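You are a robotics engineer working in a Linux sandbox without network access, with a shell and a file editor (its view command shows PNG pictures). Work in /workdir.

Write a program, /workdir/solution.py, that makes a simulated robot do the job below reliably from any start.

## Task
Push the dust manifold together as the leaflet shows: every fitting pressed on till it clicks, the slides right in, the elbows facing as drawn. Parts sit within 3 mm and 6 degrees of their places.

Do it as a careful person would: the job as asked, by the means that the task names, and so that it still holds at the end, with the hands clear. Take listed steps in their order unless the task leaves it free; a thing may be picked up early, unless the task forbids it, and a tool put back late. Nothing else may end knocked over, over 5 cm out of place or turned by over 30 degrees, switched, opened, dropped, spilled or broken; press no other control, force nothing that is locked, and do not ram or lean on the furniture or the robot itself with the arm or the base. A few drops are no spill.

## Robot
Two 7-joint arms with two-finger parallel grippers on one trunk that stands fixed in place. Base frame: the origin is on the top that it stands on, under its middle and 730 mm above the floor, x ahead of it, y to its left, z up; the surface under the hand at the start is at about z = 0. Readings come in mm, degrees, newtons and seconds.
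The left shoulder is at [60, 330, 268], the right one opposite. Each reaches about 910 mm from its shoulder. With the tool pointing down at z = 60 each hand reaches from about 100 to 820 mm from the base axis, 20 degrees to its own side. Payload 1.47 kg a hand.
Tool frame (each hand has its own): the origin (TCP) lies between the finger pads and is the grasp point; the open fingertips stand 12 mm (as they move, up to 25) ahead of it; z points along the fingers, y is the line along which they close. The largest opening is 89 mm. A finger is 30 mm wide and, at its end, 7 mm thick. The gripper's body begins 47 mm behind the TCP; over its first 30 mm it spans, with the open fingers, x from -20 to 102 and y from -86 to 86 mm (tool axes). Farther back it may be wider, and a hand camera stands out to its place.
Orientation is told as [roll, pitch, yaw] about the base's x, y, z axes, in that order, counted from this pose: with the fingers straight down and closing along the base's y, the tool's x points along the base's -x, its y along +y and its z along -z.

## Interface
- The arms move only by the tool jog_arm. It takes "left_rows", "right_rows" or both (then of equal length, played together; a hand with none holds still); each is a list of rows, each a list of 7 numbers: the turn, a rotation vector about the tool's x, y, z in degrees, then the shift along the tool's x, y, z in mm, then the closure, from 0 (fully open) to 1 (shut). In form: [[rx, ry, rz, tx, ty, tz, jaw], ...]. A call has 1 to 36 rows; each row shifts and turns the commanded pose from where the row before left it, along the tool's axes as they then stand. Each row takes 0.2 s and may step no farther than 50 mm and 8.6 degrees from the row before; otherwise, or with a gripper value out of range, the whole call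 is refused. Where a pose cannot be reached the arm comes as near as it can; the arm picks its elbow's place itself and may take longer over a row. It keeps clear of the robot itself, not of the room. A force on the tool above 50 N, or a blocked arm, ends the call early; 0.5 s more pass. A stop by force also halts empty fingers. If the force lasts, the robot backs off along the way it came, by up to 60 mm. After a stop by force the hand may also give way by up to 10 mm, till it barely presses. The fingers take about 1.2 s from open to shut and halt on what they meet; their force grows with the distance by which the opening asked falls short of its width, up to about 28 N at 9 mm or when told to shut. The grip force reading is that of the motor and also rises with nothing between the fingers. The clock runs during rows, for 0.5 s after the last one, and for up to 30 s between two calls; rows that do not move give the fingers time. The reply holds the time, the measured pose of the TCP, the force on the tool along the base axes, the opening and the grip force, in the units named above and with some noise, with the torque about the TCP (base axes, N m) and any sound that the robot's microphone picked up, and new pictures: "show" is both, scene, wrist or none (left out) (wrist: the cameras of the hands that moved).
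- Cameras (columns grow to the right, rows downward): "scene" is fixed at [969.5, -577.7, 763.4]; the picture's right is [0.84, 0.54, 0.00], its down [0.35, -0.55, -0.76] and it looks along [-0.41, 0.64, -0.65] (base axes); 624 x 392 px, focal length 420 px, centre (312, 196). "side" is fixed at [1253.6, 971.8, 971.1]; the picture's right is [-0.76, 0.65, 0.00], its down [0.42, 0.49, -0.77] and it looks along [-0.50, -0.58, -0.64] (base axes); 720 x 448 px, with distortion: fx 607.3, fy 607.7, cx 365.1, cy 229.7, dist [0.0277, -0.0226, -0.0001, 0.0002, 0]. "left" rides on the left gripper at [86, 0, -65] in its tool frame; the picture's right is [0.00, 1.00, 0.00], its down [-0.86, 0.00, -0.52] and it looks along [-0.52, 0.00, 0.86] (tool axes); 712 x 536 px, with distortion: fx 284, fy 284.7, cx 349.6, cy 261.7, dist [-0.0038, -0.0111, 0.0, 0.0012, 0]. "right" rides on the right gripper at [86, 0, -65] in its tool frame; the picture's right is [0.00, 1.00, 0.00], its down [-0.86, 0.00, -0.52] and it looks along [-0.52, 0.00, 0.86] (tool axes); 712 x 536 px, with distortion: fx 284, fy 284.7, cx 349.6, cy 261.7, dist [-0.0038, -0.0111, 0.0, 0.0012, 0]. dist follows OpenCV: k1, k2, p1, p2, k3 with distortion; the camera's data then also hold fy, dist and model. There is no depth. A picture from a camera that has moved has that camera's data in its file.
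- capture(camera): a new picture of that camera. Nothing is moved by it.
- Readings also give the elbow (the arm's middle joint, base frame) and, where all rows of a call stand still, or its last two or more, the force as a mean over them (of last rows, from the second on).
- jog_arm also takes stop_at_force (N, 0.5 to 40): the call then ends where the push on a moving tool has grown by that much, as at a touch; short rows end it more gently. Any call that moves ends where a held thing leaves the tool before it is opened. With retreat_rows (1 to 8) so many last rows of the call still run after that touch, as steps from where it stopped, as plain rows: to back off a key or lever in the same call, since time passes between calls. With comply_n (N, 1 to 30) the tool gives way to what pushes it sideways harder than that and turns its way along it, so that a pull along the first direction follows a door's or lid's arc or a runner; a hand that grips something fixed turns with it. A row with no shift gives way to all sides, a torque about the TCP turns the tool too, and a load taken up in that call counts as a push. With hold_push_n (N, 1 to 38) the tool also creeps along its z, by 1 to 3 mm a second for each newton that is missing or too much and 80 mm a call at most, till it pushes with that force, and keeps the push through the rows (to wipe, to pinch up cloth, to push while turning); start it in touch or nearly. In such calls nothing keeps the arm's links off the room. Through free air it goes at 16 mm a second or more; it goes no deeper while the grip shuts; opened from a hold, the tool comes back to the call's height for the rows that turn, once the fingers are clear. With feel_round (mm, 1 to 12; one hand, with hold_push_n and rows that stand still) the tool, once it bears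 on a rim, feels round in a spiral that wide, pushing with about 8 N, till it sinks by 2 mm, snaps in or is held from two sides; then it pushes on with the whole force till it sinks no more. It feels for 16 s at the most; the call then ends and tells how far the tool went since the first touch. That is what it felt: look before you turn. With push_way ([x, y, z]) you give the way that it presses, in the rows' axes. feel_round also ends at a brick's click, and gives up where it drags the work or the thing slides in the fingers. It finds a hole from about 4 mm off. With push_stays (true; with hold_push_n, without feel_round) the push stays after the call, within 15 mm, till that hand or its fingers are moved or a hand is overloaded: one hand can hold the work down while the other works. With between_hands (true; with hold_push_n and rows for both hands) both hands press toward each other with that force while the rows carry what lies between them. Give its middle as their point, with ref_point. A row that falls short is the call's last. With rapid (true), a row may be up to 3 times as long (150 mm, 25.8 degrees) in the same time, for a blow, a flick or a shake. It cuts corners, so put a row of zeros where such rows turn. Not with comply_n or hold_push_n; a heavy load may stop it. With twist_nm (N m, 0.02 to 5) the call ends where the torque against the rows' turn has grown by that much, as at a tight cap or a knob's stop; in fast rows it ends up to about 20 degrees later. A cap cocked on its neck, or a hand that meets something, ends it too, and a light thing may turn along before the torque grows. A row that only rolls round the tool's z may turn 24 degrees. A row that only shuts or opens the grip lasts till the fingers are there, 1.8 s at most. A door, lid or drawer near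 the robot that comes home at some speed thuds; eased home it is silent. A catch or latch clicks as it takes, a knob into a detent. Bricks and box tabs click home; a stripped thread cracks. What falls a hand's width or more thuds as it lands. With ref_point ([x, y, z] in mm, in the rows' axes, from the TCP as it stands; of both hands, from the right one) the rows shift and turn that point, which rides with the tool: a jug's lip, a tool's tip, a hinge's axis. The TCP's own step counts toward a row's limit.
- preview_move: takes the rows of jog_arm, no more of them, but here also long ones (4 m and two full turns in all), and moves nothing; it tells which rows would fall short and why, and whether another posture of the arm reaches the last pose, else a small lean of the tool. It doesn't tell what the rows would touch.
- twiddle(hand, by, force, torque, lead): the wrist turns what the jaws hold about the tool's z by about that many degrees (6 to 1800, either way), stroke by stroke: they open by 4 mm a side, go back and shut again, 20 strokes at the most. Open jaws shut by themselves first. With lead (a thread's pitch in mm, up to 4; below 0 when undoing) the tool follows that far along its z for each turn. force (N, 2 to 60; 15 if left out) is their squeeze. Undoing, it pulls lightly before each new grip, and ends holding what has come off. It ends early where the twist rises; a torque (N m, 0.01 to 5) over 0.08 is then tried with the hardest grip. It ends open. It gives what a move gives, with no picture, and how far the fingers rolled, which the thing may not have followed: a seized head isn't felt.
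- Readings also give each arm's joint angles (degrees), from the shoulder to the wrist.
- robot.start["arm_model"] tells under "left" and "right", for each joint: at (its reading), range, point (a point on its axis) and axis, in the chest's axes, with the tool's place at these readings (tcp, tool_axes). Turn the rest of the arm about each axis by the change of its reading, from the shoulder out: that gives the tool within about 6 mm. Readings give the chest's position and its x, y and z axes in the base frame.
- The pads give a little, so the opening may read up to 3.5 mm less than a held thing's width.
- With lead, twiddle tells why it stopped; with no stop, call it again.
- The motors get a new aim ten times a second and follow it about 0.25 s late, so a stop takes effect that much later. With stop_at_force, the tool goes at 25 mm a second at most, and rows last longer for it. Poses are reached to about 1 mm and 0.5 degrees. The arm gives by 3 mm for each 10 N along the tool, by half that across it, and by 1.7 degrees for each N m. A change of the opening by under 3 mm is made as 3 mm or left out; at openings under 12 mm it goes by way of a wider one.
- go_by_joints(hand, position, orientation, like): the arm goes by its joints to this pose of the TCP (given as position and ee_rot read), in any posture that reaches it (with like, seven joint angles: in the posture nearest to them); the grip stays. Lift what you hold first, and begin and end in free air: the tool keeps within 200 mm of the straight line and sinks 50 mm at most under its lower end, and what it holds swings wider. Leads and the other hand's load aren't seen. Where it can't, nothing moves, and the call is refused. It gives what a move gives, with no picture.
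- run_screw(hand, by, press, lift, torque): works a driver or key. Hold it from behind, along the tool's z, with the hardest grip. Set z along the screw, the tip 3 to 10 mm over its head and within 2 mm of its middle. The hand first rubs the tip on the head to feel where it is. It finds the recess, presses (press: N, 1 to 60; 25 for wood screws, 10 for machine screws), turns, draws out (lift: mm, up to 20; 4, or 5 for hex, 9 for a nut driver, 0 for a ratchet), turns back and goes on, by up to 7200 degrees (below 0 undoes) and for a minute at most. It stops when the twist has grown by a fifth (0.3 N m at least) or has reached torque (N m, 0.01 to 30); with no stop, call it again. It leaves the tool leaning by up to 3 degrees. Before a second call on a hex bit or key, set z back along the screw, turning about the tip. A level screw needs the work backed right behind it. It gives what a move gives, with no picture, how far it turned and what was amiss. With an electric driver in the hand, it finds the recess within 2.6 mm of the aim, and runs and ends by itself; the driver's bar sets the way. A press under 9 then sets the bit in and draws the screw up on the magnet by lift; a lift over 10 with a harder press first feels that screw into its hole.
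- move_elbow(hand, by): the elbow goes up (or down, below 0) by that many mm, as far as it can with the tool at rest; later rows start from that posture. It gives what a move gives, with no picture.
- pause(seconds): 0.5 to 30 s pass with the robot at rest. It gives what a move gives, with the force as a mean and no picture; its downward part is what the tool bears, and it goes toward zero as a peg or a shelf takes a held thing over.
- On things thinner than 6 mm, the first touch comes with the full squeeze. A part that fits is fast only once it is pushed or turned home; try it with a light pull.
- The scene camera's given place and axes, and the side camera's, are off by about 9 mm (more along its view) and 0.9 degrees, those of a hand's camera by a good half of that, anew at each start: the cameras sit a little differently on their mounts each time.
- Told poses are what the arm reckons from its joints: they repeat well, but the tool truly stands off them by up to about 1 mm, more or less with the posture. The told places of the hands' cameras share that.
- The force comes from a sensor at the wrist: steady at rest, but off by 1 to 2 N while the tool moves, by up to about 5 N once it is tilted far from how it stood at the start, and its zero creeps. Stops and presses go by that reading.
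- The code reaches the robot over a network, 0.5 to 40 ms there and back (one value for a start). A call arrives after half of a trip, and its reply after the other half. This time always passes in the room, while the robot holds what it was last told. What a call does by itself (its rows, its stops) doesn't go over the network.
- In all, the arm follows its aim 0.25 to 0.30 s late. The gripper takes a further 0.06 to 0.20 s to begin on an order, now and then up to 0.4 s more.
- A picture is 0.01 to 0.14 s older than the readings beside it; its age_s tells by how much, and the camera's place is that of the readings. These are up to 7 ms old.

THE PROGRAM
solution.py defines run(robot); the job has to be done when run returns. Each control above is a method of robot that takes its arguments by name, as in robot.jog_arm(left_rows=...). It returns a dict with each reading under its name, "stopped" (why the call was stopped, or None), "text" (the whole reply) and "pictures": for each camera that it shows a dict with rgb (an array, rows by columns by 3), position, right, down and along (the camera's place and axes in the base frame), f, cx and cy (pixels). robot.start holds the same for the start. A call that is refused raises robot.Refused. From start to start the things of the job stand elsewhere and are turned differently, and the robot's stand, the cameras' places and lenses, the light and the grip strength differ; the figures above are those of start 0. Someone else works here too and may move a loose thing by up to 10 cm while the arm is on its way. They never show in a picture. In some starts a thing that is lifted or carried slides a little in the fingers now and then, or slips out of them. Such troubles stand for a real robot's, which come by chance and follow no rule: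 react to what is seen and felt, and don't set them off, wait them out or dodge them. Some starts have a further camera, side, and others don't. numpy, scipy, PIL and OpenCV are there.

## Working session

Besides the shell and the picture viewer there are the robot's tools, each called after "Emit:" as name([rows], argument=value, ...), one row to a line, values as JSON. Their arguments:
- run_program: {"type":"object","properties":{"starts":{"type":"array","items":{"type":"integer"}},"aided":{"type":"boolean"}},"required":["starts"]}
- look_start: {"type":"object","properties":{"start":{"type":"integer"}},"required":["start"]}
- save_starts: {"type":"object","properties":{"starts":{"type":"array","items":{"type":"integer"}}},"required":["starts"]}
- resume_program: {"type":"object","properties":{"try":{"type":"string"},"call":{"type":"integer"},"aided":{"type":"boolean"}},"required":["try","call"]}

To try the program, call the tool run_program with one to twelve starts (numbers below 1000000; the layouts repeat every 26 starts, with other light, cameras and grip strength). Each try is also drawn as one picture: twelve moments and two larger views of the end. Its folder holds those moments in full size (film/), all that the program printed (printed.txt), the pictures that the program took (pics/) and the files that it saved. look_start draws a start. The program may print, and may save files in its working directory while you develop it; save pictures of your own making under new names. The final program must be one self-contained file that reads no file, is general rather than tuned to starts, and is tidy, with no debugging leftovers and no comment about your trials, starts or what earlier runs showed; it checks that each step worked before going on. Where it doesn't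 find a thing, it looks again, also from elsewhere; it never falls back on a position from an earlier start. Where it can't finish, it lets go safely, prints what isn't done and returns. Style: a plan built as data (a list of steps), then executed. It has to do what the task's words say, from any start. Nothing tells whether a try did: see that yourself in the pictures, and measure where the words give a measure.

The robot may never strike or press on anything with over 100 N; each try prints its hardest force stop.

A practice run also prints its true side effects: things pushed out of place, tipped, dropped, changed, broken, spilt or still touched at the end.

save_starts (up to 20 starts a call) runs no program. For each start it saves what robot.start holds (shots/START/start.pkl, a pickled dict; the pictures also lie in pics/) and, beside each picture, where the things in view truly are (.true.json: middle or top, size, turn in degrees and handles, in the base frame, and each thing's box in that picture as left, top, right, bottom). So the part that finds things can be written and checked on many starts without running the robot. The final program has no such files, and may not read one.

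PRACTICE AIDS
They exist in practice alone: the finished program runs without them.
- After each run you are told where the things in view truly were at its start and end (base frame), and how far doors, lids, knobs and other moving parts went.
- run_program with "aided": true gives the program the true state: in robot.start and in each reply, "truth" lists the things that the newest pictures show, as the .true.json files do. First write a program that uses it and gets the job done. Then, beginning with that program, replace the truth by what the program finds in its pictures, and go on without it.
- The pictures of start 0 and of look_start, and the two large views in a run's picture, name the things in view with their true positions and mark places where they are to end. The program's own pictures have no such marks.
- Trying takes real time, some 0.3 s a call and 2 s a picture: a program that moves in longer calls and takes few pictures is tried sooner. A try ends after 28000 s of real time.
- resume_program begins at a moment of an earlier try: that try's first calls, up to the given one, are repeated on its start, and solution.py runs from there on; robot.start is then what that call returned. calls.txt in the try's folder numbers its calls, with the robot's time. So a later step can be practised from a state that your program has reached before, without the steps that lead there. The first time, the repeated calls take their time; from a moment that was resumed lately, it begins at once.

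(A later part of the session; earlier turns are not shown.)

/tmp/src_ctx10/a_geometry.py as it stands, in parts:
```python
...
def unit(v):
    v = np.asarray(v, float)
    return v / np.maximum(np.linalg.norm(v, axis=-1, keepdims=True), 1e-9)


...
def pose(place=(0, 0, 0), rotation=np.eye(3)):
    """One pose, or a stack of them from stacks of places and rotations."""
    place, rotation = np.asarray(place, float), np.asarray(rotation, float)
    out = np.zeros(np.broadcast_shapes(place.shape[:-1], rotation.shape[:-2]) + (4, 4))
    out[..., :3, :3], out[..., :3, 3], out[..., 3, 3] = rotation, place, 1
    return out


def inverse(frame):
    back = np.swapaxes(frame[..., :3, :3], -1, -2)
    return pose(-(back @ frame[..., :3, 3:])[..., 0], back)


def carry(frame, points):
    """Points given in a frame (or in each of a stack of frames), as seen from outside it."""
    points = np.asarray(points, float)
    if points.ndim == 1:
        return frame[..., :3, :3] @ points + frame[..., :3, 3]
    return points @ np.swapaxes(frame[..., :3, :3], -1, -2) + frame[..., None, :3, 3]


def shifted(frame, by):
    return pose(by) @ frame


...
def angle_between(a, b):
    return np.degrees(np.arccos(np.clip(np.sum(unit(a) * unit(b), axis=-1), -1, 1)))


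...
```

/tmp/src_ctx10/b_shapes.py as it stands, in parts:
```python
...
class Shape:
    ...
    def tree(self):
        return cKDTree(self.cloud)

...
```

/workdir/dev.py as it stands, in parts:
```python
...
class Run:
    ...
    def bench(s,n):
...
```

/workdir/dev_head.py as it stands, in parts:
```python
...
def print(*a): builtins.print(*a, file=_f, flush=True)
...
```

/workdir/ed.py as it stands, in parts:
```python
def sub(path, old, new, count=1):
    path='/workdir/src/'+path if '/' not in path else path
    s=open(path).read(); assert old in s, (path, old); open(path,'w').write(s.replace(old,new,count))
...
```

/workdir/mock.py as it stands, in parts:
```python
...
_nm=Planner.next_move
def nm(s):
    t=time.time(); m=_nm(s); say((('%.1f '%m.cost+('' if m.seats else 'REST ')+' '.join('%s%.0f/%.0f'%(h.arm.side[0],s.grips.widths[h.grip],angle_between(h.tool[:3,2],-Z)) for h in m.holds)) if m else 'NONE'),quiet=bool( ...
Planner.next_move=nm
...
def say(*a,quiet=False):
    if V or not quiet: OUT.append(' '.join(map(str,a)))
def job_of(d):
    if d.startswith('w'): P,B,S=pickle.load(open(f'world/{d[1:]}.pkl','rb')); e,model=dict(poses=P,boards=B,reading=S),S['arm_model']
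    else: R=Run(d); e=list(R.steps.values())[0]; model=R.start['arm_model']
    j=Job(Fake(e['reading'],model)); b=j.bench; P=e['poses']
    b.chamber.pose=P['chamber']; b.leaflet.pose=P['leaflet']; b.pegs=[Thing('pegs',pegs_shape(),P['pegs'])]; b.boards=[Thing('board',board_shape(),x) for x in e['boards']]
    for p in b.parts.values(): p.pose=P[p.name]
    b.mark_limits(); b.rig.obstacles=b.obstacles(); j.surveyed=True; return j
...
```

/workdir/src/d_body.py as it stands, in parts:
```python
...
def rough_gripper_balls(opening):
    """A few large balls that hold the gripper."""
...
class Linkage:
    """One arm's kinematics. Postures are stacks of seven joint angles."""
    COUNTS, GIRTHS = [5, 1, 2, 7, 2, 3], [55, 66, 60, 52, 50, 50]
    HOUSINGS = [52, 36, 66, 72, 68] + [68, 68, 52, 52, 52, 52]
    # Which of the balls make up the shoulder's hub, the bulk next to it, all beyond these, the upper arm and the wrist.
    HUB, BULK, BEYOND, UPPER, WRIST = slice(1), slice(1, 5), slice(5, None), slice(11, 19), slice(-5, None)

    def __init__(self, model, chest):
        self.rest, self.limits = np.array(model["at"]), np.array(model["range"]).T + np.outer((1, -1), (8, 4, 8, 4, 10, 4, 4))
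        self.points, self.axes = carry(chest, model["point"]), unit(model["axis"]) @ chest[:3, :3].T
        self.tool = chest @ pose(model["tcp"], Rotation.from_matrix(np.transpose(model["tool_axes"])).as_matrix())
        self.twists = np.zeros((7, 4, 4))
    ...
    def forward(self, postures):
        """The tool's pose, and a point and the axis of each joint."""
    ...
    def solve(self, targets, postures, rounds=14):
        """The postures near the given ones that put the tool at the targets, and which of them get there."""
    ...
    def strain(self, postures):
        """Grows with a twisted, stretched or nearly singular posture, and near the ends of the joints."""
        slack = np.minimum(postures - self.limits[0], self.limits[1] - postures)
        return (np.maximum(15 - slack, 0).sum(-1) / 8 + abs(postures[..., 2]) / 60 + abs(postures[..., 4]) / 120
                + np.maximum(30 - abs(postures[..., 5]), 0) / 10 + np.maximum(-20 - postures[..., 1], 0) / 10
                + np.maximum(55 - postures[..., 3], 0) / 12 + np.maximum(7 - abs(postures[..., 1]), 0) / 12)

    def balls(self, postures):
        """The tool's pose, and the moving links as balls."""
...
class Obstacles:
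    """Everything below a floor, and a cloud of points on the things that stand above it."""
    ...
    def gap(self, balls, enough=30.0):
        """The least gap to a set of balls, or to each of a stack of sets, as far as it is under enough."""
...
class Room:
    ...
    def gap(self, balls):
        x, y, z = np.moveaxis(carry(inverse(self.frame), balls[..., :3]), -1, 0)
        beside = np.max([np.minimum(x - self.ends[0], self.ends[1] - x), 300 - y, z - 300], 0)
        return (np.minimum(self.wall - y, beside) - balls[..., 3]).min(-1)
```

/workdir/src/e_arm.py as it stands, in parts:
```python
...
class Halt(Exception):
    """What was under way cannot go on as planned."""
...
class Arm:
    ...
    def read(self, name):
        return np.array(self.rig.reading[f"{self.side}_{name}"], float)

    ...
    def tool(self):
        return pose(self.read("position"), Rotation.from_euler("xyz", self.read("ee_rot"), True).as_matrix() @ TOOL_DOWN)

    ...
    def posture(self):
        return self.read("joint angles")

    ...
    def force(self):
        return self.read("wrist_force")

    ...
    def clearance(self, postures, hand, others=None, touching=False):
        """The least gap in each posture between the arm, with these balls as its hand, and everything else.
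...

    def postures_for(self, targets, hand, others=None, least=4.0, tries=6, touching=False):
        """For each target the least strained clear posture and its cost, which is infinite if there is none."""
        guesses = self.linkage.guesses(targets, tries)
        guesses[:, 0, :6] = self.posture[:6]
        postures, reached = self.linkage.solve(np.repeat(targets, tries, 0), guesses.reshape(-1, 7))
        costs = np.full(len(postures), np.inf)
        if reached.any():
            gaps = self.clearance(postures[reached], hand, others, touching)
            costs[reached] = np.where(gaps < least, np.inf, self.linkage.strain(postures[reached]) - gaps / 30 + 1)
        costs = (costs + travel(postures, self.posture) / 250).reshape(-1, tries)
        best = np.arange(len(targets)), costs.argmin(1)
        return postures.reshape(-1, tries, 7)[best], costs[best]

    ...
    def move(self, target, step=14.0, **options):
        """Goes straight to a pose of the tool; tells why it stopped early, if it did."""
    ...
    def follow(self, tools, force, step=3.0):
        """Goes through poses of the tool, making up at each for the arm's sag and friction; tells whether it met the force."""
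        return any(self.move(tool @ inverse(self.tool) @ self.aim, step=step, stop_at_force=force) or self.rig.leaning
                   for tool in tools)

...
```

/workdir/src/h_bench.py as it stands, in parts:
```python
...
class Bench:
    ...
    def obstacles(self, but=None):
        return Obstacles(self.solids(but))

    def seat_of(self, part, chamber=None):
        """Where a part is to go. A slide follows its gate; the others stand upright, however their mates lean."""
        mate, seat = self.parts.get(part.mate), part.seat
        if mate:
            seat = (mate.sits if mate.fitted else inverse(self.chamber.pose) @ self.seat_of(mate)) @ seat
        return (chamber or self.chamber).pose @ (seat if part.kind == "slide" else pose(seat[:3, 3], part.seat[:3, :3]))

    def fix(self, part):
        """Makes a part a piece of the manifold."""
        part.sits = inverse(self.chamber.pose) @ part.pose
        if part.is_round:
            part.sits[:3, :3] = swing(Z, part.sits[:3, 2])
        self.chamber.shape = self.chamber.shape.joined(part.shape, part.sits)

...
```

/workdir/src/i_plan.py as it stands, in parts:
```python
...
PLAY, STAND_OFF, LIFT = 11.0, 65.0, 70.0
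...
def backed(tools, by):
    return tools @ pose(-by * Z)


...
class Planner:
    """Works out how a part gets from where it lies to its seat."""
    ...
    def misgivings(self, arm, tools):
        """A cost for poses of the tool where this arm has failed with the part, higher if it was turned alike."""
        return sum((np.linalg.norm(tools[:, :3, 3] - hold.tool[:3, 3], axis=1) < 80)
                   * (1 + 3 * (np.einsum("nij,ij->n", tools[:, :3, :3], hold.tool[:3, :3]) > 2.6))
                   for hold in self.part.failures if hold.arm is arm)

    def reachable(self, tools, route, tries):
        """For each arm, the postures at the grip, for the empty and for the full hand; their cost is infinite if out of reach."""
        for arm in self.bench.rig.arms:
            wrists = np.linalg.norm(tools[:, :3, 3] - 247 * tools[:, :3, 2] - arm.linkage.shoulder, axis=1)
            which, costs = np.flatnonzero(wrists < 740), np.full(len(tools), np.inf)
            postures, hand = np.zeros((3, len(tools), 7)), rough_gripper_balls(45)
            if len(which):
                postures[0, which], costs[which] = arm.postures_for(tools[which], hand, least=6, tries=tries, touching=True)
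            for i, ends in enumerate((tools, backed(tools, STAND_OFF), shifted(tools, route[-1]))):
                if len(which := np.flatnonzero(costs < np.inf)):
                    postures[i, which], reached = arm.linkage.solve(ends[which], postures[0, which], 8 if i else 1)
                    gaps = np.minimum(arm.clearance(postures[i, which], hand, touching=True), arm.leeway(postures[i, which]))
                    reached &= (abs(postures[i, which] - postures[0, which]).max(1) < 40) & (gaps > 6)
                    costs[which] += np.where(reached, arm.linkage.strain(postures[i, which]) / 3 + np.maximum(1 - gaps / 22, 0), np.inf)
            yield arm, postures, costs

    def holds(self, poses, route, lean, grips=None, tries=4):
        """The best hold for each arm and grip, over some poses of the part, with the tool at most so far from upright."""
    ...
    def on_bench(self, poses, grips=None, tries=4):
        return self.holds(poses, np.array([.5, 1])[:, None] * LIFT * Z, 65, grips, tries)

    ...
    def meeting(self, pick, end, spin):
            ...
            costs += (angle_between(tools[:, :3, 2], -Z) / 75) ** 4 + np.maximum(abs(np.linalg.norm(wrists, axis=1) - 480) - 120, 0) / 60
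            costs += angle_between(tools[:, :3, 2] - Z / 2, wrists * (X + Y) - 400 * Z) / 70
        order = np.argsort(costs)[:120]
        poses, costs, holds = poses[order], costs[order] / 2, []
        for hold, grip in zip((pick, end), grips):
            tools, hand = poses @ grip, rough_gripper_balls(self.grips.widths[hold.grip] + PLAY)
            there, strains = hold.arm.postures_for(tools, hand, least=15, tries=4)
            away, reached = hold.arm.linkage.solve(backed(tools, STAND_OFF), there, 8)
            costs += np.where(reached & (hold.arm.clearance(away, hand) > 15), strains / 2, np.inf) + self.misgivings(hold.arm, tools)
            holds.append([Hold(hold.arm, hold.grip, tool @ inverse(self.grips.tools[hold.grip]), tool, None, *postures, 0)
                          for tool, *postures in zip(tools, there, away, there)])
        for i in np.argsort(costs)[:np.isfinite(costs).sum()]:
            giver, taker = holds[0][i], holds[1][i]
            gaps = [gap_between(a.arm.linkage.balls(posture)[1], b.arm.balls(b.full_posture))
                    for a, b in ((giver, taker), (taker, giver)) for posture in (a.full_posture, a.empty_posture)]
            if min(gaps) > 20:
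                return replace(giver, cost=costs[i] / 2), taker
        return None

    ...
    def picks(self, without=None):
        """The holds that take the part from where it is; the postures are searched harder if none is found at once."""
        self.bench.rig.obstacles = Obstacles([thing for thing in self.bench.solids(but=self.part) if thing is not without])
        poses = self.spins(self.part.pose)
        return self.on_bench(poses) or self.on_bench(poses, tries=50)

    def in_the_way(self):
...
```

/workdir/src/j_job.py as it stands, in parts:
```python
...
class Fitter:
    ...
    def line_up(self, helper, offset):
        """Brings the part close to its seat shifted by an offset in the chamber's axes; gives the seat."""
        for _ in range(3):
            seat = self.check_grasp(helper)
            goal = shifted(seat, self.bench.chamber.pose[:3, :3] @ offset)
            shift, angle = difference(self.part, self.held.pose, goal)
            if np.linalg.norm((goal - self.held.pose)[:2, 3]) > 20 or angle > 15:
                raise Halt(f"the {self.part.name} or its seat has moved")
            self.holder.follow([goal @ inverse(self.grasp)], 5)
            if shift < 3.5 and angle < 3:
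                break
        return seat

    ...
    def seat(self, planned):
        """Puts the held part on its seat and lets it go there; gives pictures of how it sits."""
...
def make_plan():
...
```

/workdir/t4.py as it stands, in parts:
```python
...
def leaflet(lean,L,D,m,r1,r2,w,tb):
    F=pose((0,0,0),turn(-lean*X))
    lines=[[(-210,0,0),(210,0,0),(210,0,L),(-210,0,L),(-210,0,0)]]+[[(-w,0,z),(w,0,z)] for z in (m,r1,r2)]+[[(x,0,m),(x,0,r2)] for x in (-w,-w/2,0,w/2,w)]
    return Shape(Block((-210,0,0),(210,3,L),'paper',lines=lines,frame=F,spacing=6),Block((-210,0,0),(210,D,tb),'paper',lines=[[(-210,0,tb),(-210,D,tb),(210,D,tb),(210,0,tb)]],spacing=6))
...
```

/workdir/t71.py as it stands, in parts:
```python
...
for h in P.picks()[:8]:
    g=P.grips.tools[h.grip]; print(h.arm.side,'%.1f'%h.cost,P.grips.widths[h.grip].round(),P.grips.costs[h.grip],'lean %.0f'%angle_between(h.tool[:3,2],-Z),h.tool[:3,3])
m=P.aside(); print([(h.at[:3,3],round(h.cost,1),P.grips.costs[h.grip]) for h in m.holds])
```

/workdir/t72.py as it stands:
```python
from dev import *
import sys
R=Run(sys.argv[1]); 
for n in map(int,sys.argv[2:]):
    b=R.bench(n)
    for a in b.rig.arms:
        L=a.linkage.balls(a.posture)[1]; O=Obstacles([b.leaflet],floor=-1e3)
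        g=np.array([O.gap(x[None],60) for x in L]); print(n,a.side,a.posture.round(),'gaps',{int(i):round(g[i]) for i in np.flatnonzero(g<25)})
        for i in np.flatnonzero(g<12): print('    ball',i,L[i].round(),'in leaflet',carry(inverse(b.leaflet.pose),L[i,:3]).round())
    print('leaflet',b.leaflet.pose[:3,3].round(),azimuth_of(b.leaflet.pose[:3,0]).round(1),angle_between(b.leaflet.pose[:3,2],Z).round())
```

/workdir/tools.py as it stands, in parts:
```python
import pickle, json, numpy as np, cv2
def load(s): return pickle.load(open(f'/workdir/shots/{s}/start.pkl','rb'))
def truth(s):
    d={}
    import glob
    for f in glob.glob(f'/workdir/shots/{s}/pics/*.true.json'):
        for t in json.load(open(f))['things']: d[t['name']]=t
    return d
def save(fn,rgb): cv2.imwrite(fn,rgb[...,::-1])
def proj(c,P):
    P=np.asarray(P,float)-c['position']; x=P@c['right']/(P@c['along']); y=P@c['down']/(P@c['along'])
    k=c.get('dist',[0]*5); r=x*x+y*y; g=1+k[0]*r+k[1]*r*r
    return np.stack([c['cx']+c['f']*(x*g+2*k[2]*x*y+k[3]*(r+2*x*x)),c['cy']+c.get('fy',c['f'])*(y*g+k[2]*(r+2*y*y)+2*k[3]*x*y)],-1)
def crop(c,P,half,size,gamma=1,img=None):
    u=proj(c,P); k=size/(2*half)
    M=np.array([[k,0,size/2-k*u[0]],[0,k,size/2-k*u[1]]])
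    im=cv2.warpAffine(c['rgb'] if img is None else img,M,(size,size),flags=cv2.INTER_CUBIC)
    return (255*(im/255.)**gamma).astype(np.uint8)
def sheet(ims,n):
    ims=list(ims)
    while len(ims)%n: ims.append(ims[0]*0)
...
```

```bash
cd /workdir && export OMP_NUM_THREADS=1 OPENBLAS_NUM_THREADS=1 && sed -n '645,682p' runs/039_start188/log.txt | cut -c1-330; cat runs/039_start188/printed.txt | tail
```

```text
       < check_grasp 0.46 0.46 [0.1 0.3 0.4] [ 0.3 -0.   0.1]  
   > seat 
     . #448 640s go_ r [572.0, -227.9, 154.8] F [0.5, 0.6, -0.1] w 14.0  dq 0 
     . #449 642s go_ r [551.4, 161.5, 166.0] F [0.5, 0.6, -0.6] w 14.0  dq 1 
     . #450 642s go_ r [551.0, 160.6, 163.8] F [0.3, 0.5, -0.1] w 14.0  dq 1 
     . #451 645s jog r [550.9, 160.7, 118.6] F [0.3, 0.5, -0.3] w 14.0 stop=5   the right upper arm leant on something, up to 7 N
     > call_helper 
       . #452 648s go_ l [478.3, 336.5, 137.8] F [0.6, 0.7, 1.4] w 67.2  dq 2  the right upper arm leant on something, up to 7 N
       < call_helper  angle 46 
     > slide_in 
       > check_grasp 
         . #453 PIC 89 right
         . #454 PIC 90 left
         > manifold_in 
           < manifold_in 0.34 0.32 0.43 seat [-0.1  0.2 -0.3] tilt 0.1 
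         < check_grasp 0.32 0.43 0.49 0.50 0.32 0.32 0.42 0.61 [-0.1 -1.9 -3.4] [-4.5  0.4 -0.2]  
       . #455 650s jog r [554.1, 162.4, 124.7] F [-0.5, -0.1, -1.2] w 14.0 stop=5  STOP stopped in row 1 (right hand): the arm was blocked (upper arm on something outside); the commanded pose is now the measured one the right upper arm leant on something, up to 50 N hardest press of base, trunk or arm so far: 48 N stops so far: 
       > check_grasp 
         . #456 PIC 91 right
         . #457 PIC 92 left
         > manifold_in 
           < manifold_in 0.36 0.34 0.45 seat [-0.4  0.6 -0.5] tilt 0.1 
         < check_grasp 0.36 0.34 0.45 0.53 0.53 0.43 0.57 [ 0.5  0.3 -0.8] [-0.2  0.2  0.3]  
       . #458 653s jog r [547.1, 164.1, 141.5] F [0.3, 0.4, -0.5] w 14.0 stop=5  STOP stopped in row 3 (right hand): the arm was blocked (upper arm on something outside); the commanded pose is now the measured one the right upper arm leant on something, up to 60 N hardest press of base, trunk or arm so far: 59 N stops so far: 2 
       > check_grasp 
         . #459 PIC 93 right
         . #460 PIC 94 left
         > manifold_in 
           < manifold_in 0.39 0.37 0.43 seat [-0.2  0.6 -0.3] tilt 0.1 
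         < check_grasp 0.39 0.37 0.43 0.50 0.50 0.50 0.56 [-0.2 -0.2  0.5] [ 0.  -0.1 -0.5]  
       . #461 657s jog r [546.4, 163.5, 137.3] F [0.3, 0.4, -0.4] w 14.0 stop=5  STOP stopped in row 8 (right hand): the arm was blocked (upper arm on something outside); the commanded pose is now the measured one the right upper arm leant on something, up to 56 N hardest press of base, trunk or arm so far: 59 N stops so far: 3 
       . #462 661s jog r [550.9, 160.3, 120.1] F [0.3, 0.5, -0.1] w 14.0 stop=3   the right upper arm leant on something, up to 21 N hardest press of base, trunk or arm so far: 59 N stops so far: 3
       . #463 662s jog r [550.5, 158.8, 118.6] F [0.3, 0.4, -0.1] w 14.0    the right upper arm leant on something, up to 19 N hardest press of base, trunk or arm so far: 59 N stops so far: 3
       . #464 663s jog r [550.7, 157.0, 118.4] F [0.1, 0.5, -0.3] w 14.0    the right upper arm leant on something, up to 6 N hardest press of base, trunk or arm so far: 59 N stops so far: 3
       . #465 663s jog r [550.2, 155.1, 119.5] F [0.1, 0.6, -0.3] w 14.0    hardest press of base, trunk or arm so far: 59 N stops so far: 3
       . #466 664s jog r [550.1, 153.7, 118.6] F [0.2, 0.3, -0.4] w 14.0    hardest press of base, trunk or arm so far: 59 N stops so far: 3
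       . #467 665s jog r [550.3, 152.4, 118.6] F [0.4, 0.2, -0.3] w 14.0    hardest press of base, trunk or arm so far: 59 N stops so far: 3
       . #468 666s jog r [549.9, 150.8, 118.5] F [0.3, 0.8, -0.2] w 14.0    hardest press of base, trunk or arm so far: 59 N stops so far: 3
```

```bash
cd /workdir && export OMP_NUM_THREADS=1 OPENBLAS_NUM_THREADS=1 && python t72.py 039_start188 89 91 93 | grep -v left; sed -n '452,457p' runs/039_start188/calls.txt | cut -c1-300; grep -l 'hardest press' runs/*/log.txt | xargs -n1 dirname | xargs -n1 basename | xargs; ls runs/039_start188/film | head -20; python - <<'E'
from dev import *
R=Run('039_start188'); m=R.start['arm_model']['right']; print({k:np.round(v,2).tolist() for k,v in m.items()})
E
```

```text
    ball 0 [ 75. 250. 268.  52.] in leaflet [256. 182. 267.]
    ball 1 [ 87. 231. 288.  36.] in leaflet [237. 170. 287.]
89 right [ 38.  54.  13.  55. -11.  72. -35.] gaps {2: 6, 3: 2, 4: 2}
    ball 2 [  47. -237.  302.   66.] in leaflet [-231.  210.  302.]
    ball 3 [  84. -208.  336.   72.] in leaflet [-202.  173.  336.]
    ball 4 [  91. -254.  319.   68.] in leaflet [-249.  166.  319.]
leaflet [257.  -6.   1.] 90.0 0.0
    ball 0 [ 75. 250. 268.  52.] in leaflet [256. 182. 267.]
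    ball 1 [ 87. 231. 288.  36.] in leaflet [237. 170. 287.]
91 right [ 40.  59.  12.  45. -12.  78. -36.] gaps {2: 4, 3: -5, 4: -5}
    ball 2 [  46. -236.  299.   66.] in leaflet [-230.  211.  298.]
    ball 3 [  84. -204.  329.   72.] in leaflet [-198.  173.  328.]
    ball 4 [  91. -251.  314.   68.] in leaflet [-245.  165.  313.]
leaflet [257.  -6.   1.] 90.0 0.0
    ball 0 [ 75. 250. 268.  52.] in leaflet [256. 182. 267.]
    ball 1 [ 87. 231. 288.  36.] in leaflet [237. 170. 287.]
93 right [ 42.  59.  12.  42. -12.  82. -35.] gaps {2: 6, 3: -5, 4: -5}
    ball 2 [  44. -236.  298.   66.] in leaflet [-230.  213.  298.]
    ball 3 [  81. -203.  328.   72.] in leaflet [-197.  176.  328.]
    ball 4 [  90. -250.  313.   68.] in leaflet [-244.  167.  313.]
leaflet [257.  -6.   1.] 90.0 0.0
452 648.1 s go_by_joints
453 648.1 s capture
454 648.2 s capture
455 650.0 s jog_arm
456 650.1 s capture
457 650.1 s capture
016_start128 018_start128 019_start107 019_start112 022_start146 023_start150 039_start188
00_0s.png
01_36s.png
02_118s.png
03_167s.png
04_239s.png
05_338s.png
06_522s.png
07_718s.png
08_888s.png
09_1042s.png
10_1289s.png
11_1438s.pngTraceback (most recent call last):
  File "<stdin>", line 2, in <module>
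    return _wrapfunc(a, 'round', decimals=decimals, out=out)
    return _wrapit(obj, method, *args, **kwds)
    result = getattr(arr, method)(*args, **kwds)
numpy._core._exceptions._UFuncOutputCastingError: Cannot cast ufunc 'multiply' output from dtype('float64') to dtype('bool') with casting rule 'same_kind'
```

```bash
cd /workdir && export OMP_NUM_THREADS=1 OPENBLAS_NUM_THREADS=1 && grep -h 'leant on' runs/*/log.txt | sed 's/.*the \(left\|right\) \(.*\) leant on something, up to \([0-9]*\) N\(.*\)/\3 \2 \4/' | sort -n | uniq | awk '{print}' | cut -c1-110 | sed -n '1,200p' | awk 'NR%2==1' | head -50; sed -n '620,637p' runs/039_start180/log.txt | cut -c1-130
```

```text
4 upper arm 
4 upper arm ']
5 upper arm 
5 upper arm ']
6 forearm  hardest press of base, trunk or arm so far: 55 N stops so far: 1
6 upper arm  hardest press of base, trunk or arm so far: 59 N stops so far: 3
7 upper arm 
7 upper arm  heard: snap
8 upper arm 
9 upper arm 
10 forearm 
10 upper arm  hardest press of base, trunk or arm so far: 51 N stops so far: 2
11 forearm 
11 upper arm  hardest press of base, trunk or arm so far: 55 N stops so far: 2
12 forearm 
12 upper arm ']
13 upper arm 
16 upper arm  hardest press of base, trunk or arm so far: 51 N stops so far: 1
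18 upper arm 
20 upper arm 
23 upper arm 
29 upper arm 
31 upper arm  hardest press of base, trunk or arm so far: 51 N stops so far: 2
32 upper arm  hardest press of base, trunk or arm so far: 55 N stops so far: 2
33 upper arm  hardest press of base, trunk or arm so far: 51 N stops so far: 1
35 upper arm  hardest press of base, trunk or arm so far: 51 N stops so far: 1
37 upper arm  hardest press of base, trunk or arm so far: 37 N
41 upper arm  hardest press of base, trunk or arm so far: 51 N stops so far: 2
45 upper arm  hardest press of base, trunk or arm so far: 51 N stops so far: 2
48 upper arm  hardest press of base, trunk or arm so far: 51 N stops so far: 1 stopped in row 4 (left hand): t
50 upper arm  hardest press of base, trunk or arm so far: 48 N stops so far: 1 stopped in row 1 (right hand): 
51 upper arm  hardest press of base, trunk or arm so far: 51 N stops so far: 1 stopped in row 4 (right hand): 
54 upper arm  hardest press of base, trunk or arm so far: 55 N stops so far: 2 stopped (left hand): the arm wa
56 upper arm  hardest press of base, trunk or arm so far: 55 N stops so far: 1 stopped (left hand): the arm wa
60 upper arm  hardest press of base, trunk or arm so far: 59 N stops so far: 2 stopped in row 3 (right hand): 
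     . #425 PIC 87 right
     < confirm 0.64 True  
   > next_move
     < next_move  14.0 r14/30 r14/30 cpu 6
   > pick_up 
     . #426 654s go_ r [689.4, -243.5, 538.7] F [-1.1, 0.1, 1.2] w 24.8  dq 1 
     . #427 656s go_ r [787.5, -225.3, 100.1] F [-0.7, 0.0, -0.1] w 24.8  dq 4 like [ 167.  -51. -146.   79.  -63.   43. -111.] go
     > sighting 
       . #428 PIC 88 right
       < sighting 0.68 [ 0.2 -0.3  0.3] [ 0.  -0.1  0. ] 
     . #429 658s jog r [797.1, -230.2, 84.4] F [-0.9, -0.1, 0.1] w 24.8 stop=6  
     . #430 660s jog r [806.3, -233.1, 65.6] F [-0.9, -0.1, 0.0] w 24.8 stop=6  
     . #431 661s jog r [813.9, -234.7, 53.2] F [-0.6, -0.1, 0.2] w 24.8 stop=6  
     . #432 663s jog r [818.7, -238.0, 46.4] F [-0.7, 0.0, 0.0] w 24.8 stop=6   the right forearm leant on something, up to 12 N
     . #433 664s jog r [817.9, -237.3, 45.2] F [-0.6, 0.1, 0.1] w 14.0    the right forearm leant on something, up to 10 N
     . #434 665s jog r [818.2, -237.4, 48.8] F [-0.7, -0.1, -0.2] w 14.0    the right forearm leant on something, up to 9 N
     . #435 668s jog r [817.9, -237.9, 114.2] F [-0.4, 0.4, -0.3] w 14.0    the right forearm leant on something, up to 5 N
     > check_grasp
```

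```bash
cd /workdir && export OMP_NUM_THREADS=1 OPENBLAS_NUM_THREADS=1 && python t72.py 039_start180 88 89 | grep -v left; cat > t73.py <<'E'
from mock import *
j=job_of(sys.argv[1]); b=j.bench
for step in make_plan()[1:]:
    p=b.parts[step.part]
    if p.name==sys.argv[2].replace('_',' '): break
    p.pose=b.seat_of(p); b.fix(p)
P=Planner(b,p); O=Obstacles([b.leaflet],floor=-1e3)
for h in P.picks()[:12]:
    L=h.arm.linkage.balls(h.posture)[1]; g=np.array([O.gap(x[None],60) for x in L])
    print(h.arm.side,'%.1f'%h.cost,P.grips.widths[h.grip].round(),'lean %.0f'%angle_between(h.tool[:3,2],-Z),h.posture.round(),{int(i):round(g[i]) for i in np.flatnonzero(g<25)})
a=b.rig.arms[1]; print(a.linkage.limits,a.linkage.bounds)
E
python t73.py 039_start180 yellow_slide
```

```text
88 right [ 165.  -52. -141.   79.  -67.   45. -110.] gaps {}
leaflet [ 333. -236.    1.] 133.4 0.0
89 right [ 163.  -60. -133.   68.  -73.   52. -114.] gaps {}
leaflet [ 333. -236.    1.] 133.4 0.0
right 10.6 14.0 lean 30 [ 167.  -63. -143.   69.  -72.   44. -110.] {5: 20, 13: 21}
right 10.6 14.0 lean 30 [ 167.  -63. -143.   69.  -72.   44.   70.] {5: 20, 13: 21}
right 11.0 14.0 lean 45 [ 167.  -59. -146.   79.  -99.   39.   97.] {}
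right 11.1 14.0 lean 45 [ 167.  -61. -146.   77.  -99.   39.   96.] {}
right 12.2 14.0 lean 60 [ 167.  -60. -145.   84. -126.   47.  120.] {}
right 12.3 14.0 lean 60 [ 167.  -60. -145.   85. -126.   48.  121.] {}
right 14.2 36.0 lean 45 [ 167.  -63. -146.   76. -100.   39.   97.] {5: 22, 13: 22}
right 14.6 36.0 lean 30 [ 167.  -67. -141.   66.  -74.   44. -111.] {5: 8, 13: 15, 14: 20}
right 14.6 36.0 lean 30 [ 167.  -67. -141.   66.  -74.   44.   69.] {5: 9, 13: 15, 14: 20}
right 15.9 36.0 lean 60 [ 167.  -62. -145.   83. -128.   47.  121.] {5: 23, 13: 23}
[[-167. -112. -167.    1. -165.  -91. -171.]
 [ 167.  114.  167.  147.  165.  150.  171.]] [[   3.2 -112.  -167.     1.  -165.   -91.  -171. ]
 [ 167.2  114.   167.   147.   165.   150.   171. ]]
```

```bash
cd /workdir && export OMP_NUM_THREADS=1 OPENBLAS_NUM_THREADS=1 && cat > t74.py <<'E'
from dev import *
R=Run('039_start180'); b=R.bench(89); a=b.rig.arms[1]; O=Obstacles([b.leaflet],floor=-1e3)
for dz in (0,-35,-69):
    q=a.linkage.solve(shifted(a.tool,dz*Z)[None],a.posture[None])[0][0]; L=a.linkage.balls(q)[1]; g=np.array([O.gap(x[None],60) for x in L])
    print(q.round(),{int(i):round(g[i]) for i in np.flatnonzero(g<45)})
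i=g.argmin(); P=O.tree.data[O.tree.query(L[i,:3])[1]]; print('nearest',P,carry(inverse(b.leaflet.pose),P))
T,pts,ax=a.linkage.forward(q); e=pts[3]; f=unit(pts[5]-e); print('rel elbow: axis4',(P-e)@ax[3],'axis5',(P-e)@ax[4],'cross',(P-e)@np.cross(ax[3],ax[4]),'wrist',(pts[5]-e)@ax[4],(pts[5]-e)@np.cross(ax[3],ax[4]))
for k,x in enumerate(L):
    if k in(5,6,*range(17,26)): print(k,((x[:3]-e)@np.transpose([ax[3],ax[4],np.cross(ax[3],ax[4])])).round(),x[3])
E
python t74.py
```

```text
[ 163.  -60. -133.   68.  -73.   52. -114.] {5: 30, 12: 35, 13: 31, 14: 42}
[ 164.  -63. -135.   68.  -75.   50. -112.] {5: 18, 12: 33, 13: 26, 14: 34}
[ 164.  -66. -136.   68.  -77.   47. -110.] {4: 41, 5: 7, 12: 31, 13: 20, 14: 25, 15: 44}
nearest [ 311.15 -434.98  264.89] [-129.    152.5   264.14]
rel elbow: axis4 -102.5422622165131 axis5 -12.798912175515873 cross 46.47889407871447 wrist 342.5094753334078 -77.47418392019212
5 [-45.  -0.  -0.] 68.0
6 [45.  0.  0.] 68.0
17 [0. 0. 0.] 60.0
18 [ -0.  43. -39.] 60.0
19 [ -0.  86. -77.] 52.0
20 [ -0. 122. -77.] 52.0
21 [ -0. 159. -77.] 52.0
22 [ -0. 196. -77.] 52.0
23 [ -0. 232. -77.] 52.0
24 [ -0. 269. -77.] 52.0
25 [ -0. 306. -77.] 52.0
```

```bash
cd /workdir && export OMP_NUM_THREADS=1 OPENBLAS_NUM_THREADS=1 && python - <<'E'
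from ed import sub
sub('src/d_body.py','+ [68, 68, 52, 52, 52, 52]','+ [75, 75, 52, 52, 52, 52]')
sub('src/e_arm.py','''    def postures_for(self,''','''    def link_gap(self, postures):
        """The least gap in each posture between the links past the shoulder's hub and the things on the bench."""
        return self.rig.obstacles.gap(self.linkage.balls(postures)[1][:, Linkage.BULK.start:])

    def would_touch(self, tool):
        """Whether a link would come up against something, were the tool to go straight to a pose."""
        here, there = self.link_gap(np.vstack([self.posture, self.linkage.solve(tool[None], self.posture[None], 6)[0]]))
        return there < min(here, 0) - 1

    def postures_for(self,''')
sub('src/e_arm.py','''tells whether it met the force."""
        return any(self.move(tool @ inverse(self.tool) @ self.aim, step=step, stop_at_force=force) or self.rig.leaning
                   for tool in tools)''','''tells whether it had to stop."""
        return any(self.would_touch(tool) or self.move(tool @ inverse(self.tool) @ self.aim, step=step, stop_at_force=force)
                   or self.rig.leaning for tool in tools)''')
sub('src/i_plan.py','''            postures, hand = np.zeros((3, len(tools), 7)), rough_gripper_balls(45)
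''','''            postures, hand, narrowest = np.zeros((4, len(tools), 7)), rough_gripper_balls(45), np.full(len(tools), 12.0)
''')
sub('src/i_plan.py','''enumerate((tools, backed(tools, STAND_OFF), shifted(tools, route[-1]))):''','''enumerate((tools, backed(tools, STAND_OFF), shifted(tools, route[-1]), shifted(tools, route[len(route) // 2]))):''')
sub('src/i_plan.py','''                    costs[which] += np.where(reached, arm.linkage.strain(postures[i, which]) / 3 + np.maximum(1 - gaps / 22, 0), np.inf)
            yield arm, postures, costs
''','''                    costs[which] += np.where(reached, arm.linkage.strain(postures[i, which]) / 4 + np.maximum(.75 - gaps / 29, 0), np.inf)
                    narrowest[which] = np.minimum(narrowest[which], arm.link_gap(postures[i, which]))
            yield arm, postures[:3], costs + 8 * (1 - narrowest / 12)
''')
sub('src/j_job.py','''            self.holder.follow([goal @ inverse(self.grasp)], 5)
''','''            tool = goal @ inverse(self.grasp)
            if self.holder.follow([tool], 5) and (self.rig.leaning or self.holder.would_touch(tool)):
                raise Halt(f"the {self.holder.side} arm has no room to line up the {self.part.name}")
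''')
E
python t73.py 039_start180 yellow_slide | head -4; python - <<'E'
import re
s=open('/workdir/mock.py').read()
if 'NARROW' not in s:
    s=s.replace("def nm(s):\n    t=time.time(); m=_nm(s);","def nm(s):\n    t=time.time(); m=_nm(s); m and (g:=min(h.arm.link_gap(np.stack([h.posture,h.empty_posture,h.full_posture])).min() for h in m.holds))<8 and say('NARROW%.0f'%g);")
    open('/workdir/mock.py','w').write(s)
E
python mock.py -v 039_start188:red_slide 038_start178:blue_slide; set -- $(cat layruns.txt); (python mock.py $(echo $@ | cut -d' ' -f1-13) > /tmp/mA2.txt 2>&1 &) ; python mock.py $(echo $@ | cut -d' ' -f14-26) > /tmp/mB2.txt 2>&1; while pgrep -f 'python mock.py' >/dev/null; do sleep 5; done
```

```text
right 10.8 14.0 lean 30 [ 167.  -63. -143.   69.  -72.   44. -110.] {5: 13, 13: 21}
right 10.8 14.0 lean 30 [ 167.  -63. -143.   69.  -72.   44.   70.] {5: 13, 13: 21}
right 11.0 14.0 lean 45 [ 167.  -59. -146.   79.  -99.   39.   97.] {}
right 11.1 14.0 lean 45 [ 167.  -61. -146.   77.  -99.   39.   96.] {5: 23}
== 039_start188 [ -9. 167.] [  1. 167.]
  red slide | 4.2 r14/15 r14/15 
  calls 26 cpu 1
== 038_start178 [  3. 167.] [-167.  167.]
  blue slide | 1.8 r14/1 r14/0 
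  calls 23 cpu 1
Still running in the background as job /tmp/bash_jobs.1000/da4fa42bcb72 (pid 618).
```

```bash
cat /tmp/mA2.txt /tmp/mB2.txt | grep -v '^  calls' | sed 's/ ; NOHELPER//; /| NOHELPER $/d' | awk '/^==/{printf "\n%s:", $2; next} /FAILED|NONE|HALT|NARROW|NOPRESS|room|views|REST/{printf " [%s]", substr($0,3,150)}'; echo; grep -h calls /tmp/mA.txt /tmp/mB.txt | awk '{a+=$2;b+=$4}END{print a,b}'; grep -h calls /tmp/mA2.txt /tmp/mB2.txt | awk '{a+=$2;b+=$4}END{print a,b}'; cat /tmp/mA.txt /tmp/mB.txt | grep -cE '[lr][0-9]+/[0-9]+ [lr][0-9]+/[0-9]+ [lr]'; cat /tmp/mA2.txt /tmp/mB2.txt | grep -cE '[lr][0-9]+/[0-9]+ [lr][0-9]+/[0-9]+ [lr]'
```

```text
028_start156:
028_start157: [yellow slide | 8.9 REST r14/15 r14/15 ] [small elbow | NARROW2 ; 10.7 l32/16 l32/45 r28/67 r28/47 ]
028_start158: [blue gate | NARROW7 ] [red gate | NARROW7 ] [yellow slide | NARROW4 ; 7.4 r14/0 r14/0 ]
028_start159:
031_start160: [yellow slide | 7.1 REST r14/22 r14/15 ] [small elbow | NARROW7 ; 8.9 l32/22 l32/34 r28/67 r28/47 ]
031_start161:
031_start162: [adaptor | NARROW7 ; 3.2 r52/18 r52/62 l36/35 l36/15 ] [large elbow | NARROW7 ; 4.8 l47/4 l47/51 r47/54 r47/0 ]
031_start163: [medium riser | NONE ]
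032_start164:
026_start139:
037_start192: [blue slide | 4.4 REST r14/12 r14/0 ]
032_start167:
032_start168: [small elbow | NARROW7 ; 8.3 l28/10 l28/66 r32/50 r32/0 ] [large elbow | NARROW8 ; 5.1 l47/13 l47/50 r43/57 r43/0 ]
036_start169: [yellow slide | 7.6 REST r14/26 r14/30 ]
038_start222: [adaptor | NARROW7 ; 3.6 l52/20 l52/46 r36/37 r36/15 ] [large riser | NARROW6 ; 3.4 l47/3 l47/46 r40/37 r40/15 ] [medium elbow | NONE ; NARROW7 ; 4.1 r39/6 r39/68 l50/69 l50/0 ] [large elbow | NARROW8 ; 4.4 r47/19 r47/64 l43/72 l43/0 ]
036_start171: [small riser | NONE ; room True ]
036_start172:
026_start147: [yellow slide | NARROW6 ] [large elbow | NARROW6 ; 4.3 l47/2 l47/55 r43/65 r43/0 ]
037_start174: [red slide | NARROW7 ]
037_start175: [yellow slide | 9.2 REST r14/15 r14/15 ]
038_start176:
038_start177: [small elbow | NARROW2 ; 14.0 l32/28 l32/49 r28/81 r28/61 ]
038_start178: [yellow slide | NARROW8 ] [medium riser | NARROW7 ; 4.8 l39/13 l39/28 r32/64 r32/0 ]
026_start153: [medium elbow | NARROW7 ; 3.7 r39/5 r39/53 l35/53 l35/0 ]
026_start154: [adaptor | NARROW4 ; 7.2 r52/17 r52/32 l36/59 l36/15 ] [blue slide | NARROW5 ] [red slide | NARROW5 ] [large riser | HALT the right arm finds no clear way ['pick_up', 'take'] ] [small elbow | NARROW5 ; 5.2 r32/14 r32/46 l28/66 l28/33 ]
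023_start155: [small riser | NARROW5 ; 5.9 l32/20 l32/26 r25/64 r25/15 ]
11479 1212
11648 1729
76
89
```

```bash
cd /workdir && export OMP_NUM_THREADS=1 OPENBLAS_NUM_THREADS=1 && python - <<'E'
from ed import sub
sub('src/e_arm.py','''    def would_touch(self, tool):''','''    def tightness(self, postures):
        """A cost for postures that leave the links little room for the small corrections made at a grip or a seat."""
        return 10 * np.maximum(1 - self.link_gap(postures) / 24, 0) ** 3

    def would_touch(self, tool):''')
sub('src/i_plan.py','''hand, narrowest = np.zeros((4, len(tools), 7)), rough_gripper_balls(45), np.full(len(tools), 12.0)''','''hand, tightest = np.zeros((4, len(tools), 7)), rough_gripper_balls(45), np.zeros(len(tools))''')
sub('src/i_plan.py','''                    narrowest[which] = np.minimum(narrowest[which], arm.link_gap(postures[i, which]))
            yield arm, postures[:3], costs + 8 * (1 - narrowest / 12)
''','''                    tightest[which] = np.maximum(tightest[which], arm.tightness(postures[i, which]))
            yield arm, postures[:3], costs + tightest
''')
sub('src/i_plan.py','''            costs += np.where(reached & (hold.arm.clearance(away, hand) > 15), strains / 2, np.inf) + self.misgivings(hold.arm, tools)
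''','''            costs += np.where(reached & (hold.arm.clearance(away, hand) > 15), strains / 2, np.inf)
            costs += self.misgivings(hold.arm, tools) + np.maximum(hold.arm.tightness(there), hold.arm.tightness(away)) / 2
''')
E
python t73.py 039_start180 yellow_slide | head -3; python t73.py 038_start177 small_elbow | head -4;  python t73.py 028_start157 small_elbow | head -3; sed -n '1040,1066p' runs/039_start180/log.txt | cut -c1-200
```

```text
right 11.0 14.0 lean 45 [ 167.  -59. -146.   79.  -99.   39.   97.] {}
right 11.1 14.0 lean 45 [ 167.  -61. -146.   77.  -99.   39.   96.] {5: 23}
right 11.2 14.0 lean 30 [ 167.  -63. -143.   69.  -72.   44.   70.] {5: 13, 13: 21}
left 8.3 32.0 lean 28 [-16.  54. -14.  75. -17.  32. -27.] {2: 8, 3: 2, 4: 5, 13: 24}
left 8.3 32.0 lean 28 [-16.  54. -14.  75. -17.  32. 153.] {2: 8, 3: 2, 4: 5, 13: 24}
[[-167. -112. -167.    1. -165.  -91. -171.]
 [ 167.  114.  167.  147.  165.  150.  171.]] [[-167.4 -112.  -167.     1.  -165.   -91.  -171. ]
left 4.0 32.0 lean 16 [-18.  53.  -2.  74.  -1.  36. -79.] {2: 10, 3: 4, 4: 12}
left 4.1 32.0 lean 16 [-18.  53.  -2.  74.  -1.  36. 101.] {2: 10, 3: 4, 4: 12}
left 4.8 32.0 lean 23 [ -21.   53.   -2.   76.   28.   36. -106.] {2: 8, 3: 4, 4: 12}
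     . #725 1061s go_ l [-134.2, 248.9, 172.2] F [0.2, 0.5, -0.2] w 43.2  dq 0 
     . #726 PIC 131 left
     < confirm 0.55 True  
   > next_move
     < next_move  4.6 r40/25 r40/75 cpu 3
   > pick_up 
     . #727 1066s go_ l [-133.7, 248.9, 372.7] F [0.6, 0.4, -0.1] w 43.2  dq 3 like [125. -37.  46. 123. -15. 113. 100.] got [122. -39.  47. 123. -14. 112.  98.] 
     . #728 1068s go_ l [-27.5, 113.6, 623.2] F [0.5, 0.2, -0.3] w 43.2  dq 3 like [102. -42.  36. 108. -53. 107.  90.] got [104. -40.  35. 107. -54. 109.  91.] 
     . #729 1070s go_ l [238.7, 126.9, 643.1] F [-0.1, 0.5, 0.0] w 43.2  dq 2 
     . #730 1071s go_ l [356.2, 405.1, 679.5] F [0.2, 0.6, -0.2] w 43.2  dq 1 
     . #731 1073s go_ l [132.4, 655.5, 730.5] F [0.0, 0.8, 0.0] w 43.2  dq 1 
     . #732 1076s go_ l [-209.0, 556.2, 788.7] F [0.4, 1.1, -0.3] w 43.2  dq 6 
     . #733 1077s jog r [409.5, -298.1, 788.8] F [-1.4, 0.0, 0.8] w 50.8   
     . #734 1080s go_ l [90.1, 680.4, 788.5] F [-0.1, 0.9, 0.0] w 43.2  dq 2 
     . #735 1082s go_ l [363.3, 505.4, 788.8] F [0.0, 0.6, 0.2] w 43.2  dq 1 
     . #736 1084s go_ l [377.3, 182.0, 789.1] F [0.7, 0.5, 0.1] w 43.2  dq 1 
     . #737 1086s go_ l [122.0, -16.0, 788.8] F [0.3, 0.6, -0.4] w 43.2  dq 5 
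     . #738 1088s go_ r [407.4, -31.5, 465.3] F [-1.0, 0.7, -0.1] w 50.8  dq 7 
     . #739 1090s go_ r [160.5, 6.8, 270.9] F [-0.6, -0.6, -0.3] w 50.8  dq 0 
     . #740 1091s go_ r [110.0, 75.8, 347.7] F [-1.0, 0.0, -0.6] w 50.8  dq 1 
     . #741 1093s go_ r [24.7, 110.1, 256.9] F [-0.7, 0.0, 0.4] w 50.8  dq 0 
     REFUSED go_by_joints go_by_joints was refused: it found no way there; nothing moved [ 80.  40.  33.  87. -28.  85. 134.]
     . #742 1094s go_ r [-3.8, 148.1, 176.1] F [-0.6, -0.1, 0.1] w 50.8  dq 2 
     REFUSED go_by_joints go_by_joints was refused: it found no way there; nothing moved [ 80.  40.  33.  87. -28.  85. 134.]
     REFUSED go_by_joints go_by_joints was refused: it found no way there; nothing moved [ 79.  37.  35.  86. -29.  92. 137.]
     !! HALT pick_up go_by_joints was refused: it found no way there; nothing moved 
   > let_go
```

```bash
cd /workdir && export OMP_NUM_THREADS=1 OPENBLAS_NUM_THREADS=1 && cp -r src /tmp/src_a && python - <<'E'
from ed import sub
sub('src/e_arm.py','''            gaps = self.clearance(postures[reached], hand, others, touching)
            costs[reached] = np.where(gaps < least, np.inf, self.linkage.strain(postures[reached]) - gaps / 30 + 1)
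''','''            found = postures[reached]
            gaps = self.clearance(found, hand, others, touching)
            costs[reached] = np.where(gaps < least, np.inf, self.linkage.strain(found) + self.tightness(found) / 2 - gaps / 30 + 1)
''')
sub('src/i_plan.py','yield arm, postures[:3], costs + tightest','yield arm, postures[:3], costs + tightest / 2')
sub('src/i_plan.py','''            costs += np.where(reached & (hold.arm.clearance(away, hand) > 15), strains / 2, np.inf)
            costs += self.misgivings(hold.arm, tools) + np.maximum(hold.arm.tightness(there), hold.arm.tightness(away)) / 2
''','''            costs += np.where(reached & (hold.arm.clearance(away, hand) > 15), strains / 2, np.inf) + self.misgivings(hold.arm, tools)
''')
sub('src/i_plan.py','''the postures are searched harder if none is found at once."""''','''the postures are searched harder if no good one is found at once."""''')
sub('src/i_plan.py','''        return self.on_bench(poses) or self.on_bench(poses, tries=50)
''','''        holds = self.on_bench(poses)
        return holds if holds and holds[0].cost < 4 else self.on_bench(poses, tries=50) or holds
''')
E
time python t73.py 039_start180 yellow_slide | head -3; time python t73.py 038_start177 small_elbow | head -6;  python t73.py 028_start157 small_elbow | head -3; python t73.py 039_start180 large_riser | head -6
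```

```text
right 11.0 14.0 lean 45 [ 167.  -59. -146.   79.  -99.   39.   97.] {}
right 11.1 14.0 lean 45 [ 167.  -61. -146.   77.  -99.   39.   96.] {5: 23}
right 11.2 14.0 lean 30 [ 167.  -63. -143.   69.  -72.   44.   70.] {5: 13, 13: 21}
left 7.7 32.0 lean 20 [ 131.  -58. -153.   72.  -30.   36.  -39.] {}
left 7.7 32.0 lean 20 [ 131.  -58. -153.   72.  -30.   36.  141.] {}
left 8.1 32.0 lean 33 [-24.  53. -11.  79.  53.  29. -97.] {2: 2, 3: 3, 4: 6}
left 8.1 32.0 lean 33 [-24.  53. -11.  79.  53.  29.  83.] {2: 2, 3: 3, 4: 6}
left 8.2 32.0 lean 29 [ 125.  -65. -147.   63.   -3.   46.  -66.] {}
left 8.2 32.0 lean 28 [-18.  54. -11.  75. -21.  33. -25.] {2: 6, 3: 2, 4: 5}
left 3.9 32.0 lean 16 [-11.  54. -12.  74.  13.  36. -87.] {2: 17, 3: 5, 4: 13}
left 3.9 32.0 lean 16 [-11.  54. -12.  74.  13.  36.  93.] {2: 17, 3: 5, 4: 13}
left 4.8 32.0 lean 23 [ -21.   53.   -2.   76.   28.   36. -106.] {2: 8, 3: 4, 4: 12}
right 1.3 40 lean 29 [ 64.  29.  26. 118.  23.  46. -90.] {}
right 1.3 40 lean 29 [ 64.  29.  26. 118.  23.  46.  90.] {}
right 1.4 40 lean 16 [ 80.  30.  18. 108.  -9.  59. -62.] {}
right 1.4 40 lean 16 [ 80.  30.  18. 108.  -9.  59. 118.] {}
right 1.4 40 lean 29 [ 64.  29.  26. 117.  23.  46. -90.] {}
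right 1.5 40 lean 18 [ 57.  34.  39. 113.  -7.  50. -64.] {}
real	0m2.402s
user	0m1.926s
sys	0m0.246s

real	0m3.386s
user	0m2.937s
sys	0m0.217s
```

```bash
cd /workdir && export OMP_NUM_THREADS=1 OPENBLAS_NUM_THREADS=1 && python - <<'E'
from ed import sub
sub('src/i_plan.py','''the postures are searched harder if no good one is found at once."""''','''the postures are searched harder if none is found at once."""''')
sub('src/i_plan.py','''        holds = self.on_bench(poses)
        return holds if holds and holds[0].cost < 4 else self.on_bench(poses, tries=50) or holds
''','''        return self.on_bench(poses) or self.on_bench(poses, tries=50)
''')
E
sed -n '/def reachable/,/yield arm/p' src/i_plan.py; python mock.py -v 039_start188:red_slide 038_start177:small_elbow;  set -- $(cat layruns.txt); (python mock.py $(echo $@ | cut -d' ' -f1-13) > /tmp/mA3.txt 2>&1 &) ; python mock.py $(echo $@ | cut -d' ' -f14-26) > /tmp/mB3.txt 2>&1; while pgrep -f 'python mock.py' >/dev/null; do sleep 5; done
```

```text
    def reachable(self, tools, route, tries):
        """For each arm, the postures at the grip, for the empty and for the full hand; their cost is infinite if out of reach."""
        for arm in self.bench.rig.arms:
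            wrists = np.linalg.norm(tools[:, :3, 3] - 247 * tools[:, :3, 2] - arm.linkage.shoulder, axis=1)
            which, costs = np.flatnonzero(wrists < 740), np.full(len(tools), np.inf)
            postures, hand, tightest = np.zeros((4, len(tools), 7)), rough_gripper_balls(45), np.zeros(len(tools))
            if len(which):
                postures[0, which], costs[which] = arm.postures_for(tools[which], hand, least=6, tries=tries, touching=True)
            for i, ends in enumerate((tools, backed(tools, STAND_OFF), shifted(tools, route[-1]), shifted(tools, route[len(route) // 2]))):
                if len(which := np.flatnonzero(costs < np.inf)):
                    postures[i, which], reached = arm.linkage.solve(ends[which], postures[0, which], 8 if i else 1)
                    gaps = np.minimum(arm.clearance(postures[i, which], hand, touching=True), arm.leeway(postures[i, which]))
                    reached &= (abs(postures[i, which] - postures[0, which]).max(1) < 40) & (gaps > 6)
                    costs[which] += np.where(reached, arm.linkage.strain(postures[i, which]) / 4 + np.maximum(.75 - gaps / 29, 0), np.inf)
                    tightest[which] = np.maximum(tightest[which], arm.tightness(postures[i, which]))
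            yield arm, postures[:3], costs + tightest / 2
== 039_start188 [ -9. 167.] [  1. 167.]
  red slide | 3.4 r14/15 r14/15 
  calls 26 cpu 2
== 038_start177 [-66. 167.] [-167.  167.]
  small elbow | 14.2 l32/20 l32/63 r28/52 r28/61 
  calls 47 cpu 13
Still running in the background as job /tmp/bash_jobs.1000/95c98fba6595 (pid 865).
```

```bash
for i in $(seq 100); do pgrep -f 'python mock.py 0' >/dev/null || break; sleep 5; done; pgrep -af 'mock.py' | cut -c1-80; cat /tmp/mA3.txt /tmp/mB3.txt | grep -v '^  calls' | sed 's/ ; NOHELPER//; /| NOHELPER $/d' | awk '/^==/{printf "\n%s:", $2; next} /FAILED|NONE|HALT|NARROW[0-5]|NOPRESS|room|views|REST/{printf " [%s]", substr($0,3,150)}' | grep '\['; grep -h calls /tmp/mA3.txt /tmp/mB3.txt | awk '{a+=$2;b+=$4;n++}END{print n,a,b}'; cat /tmp/mA3.txt /tmp/mB3.txt | grep -cE '[lr][0-9]+/[0-9]+ [lr][0-9]+/[0-9]+ [lr]'
```

```text
028_start157: [yellow slide | 9.2 REST r14/15 r14/15 ] [small elbow | NARROW4 ; 11.2 l32/23 l32/34 r28/67 r28/47 ]
028_start158: [yellow slide | NARROW4 ; 7.6 r14/0 r14/0 ]
031_start160: [yellow slide | 7.5 REST r14/22 r14/15 ]
031_start163: [medium riser | NONE ]
037_start192: [blue slide | 4.4 REST r14/12 r14/0 ]
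036_start169: [yellow slide | 7.6 REST r14/26 r14/30 ]
038_start222: [medium elbow | NONE ; NARROW6 ; 4.2 r39/6 r39/65 l50/70 l50/15 ]
036_start171: [small riser | NONE ; room True ]
037_start175: [yellow slide | 9.5 REST r14/15 r14/15 ]
026_start154: [blue slide | NARROW5 ] [red slide | NARROW5 ]
25 11304 2099
85
```

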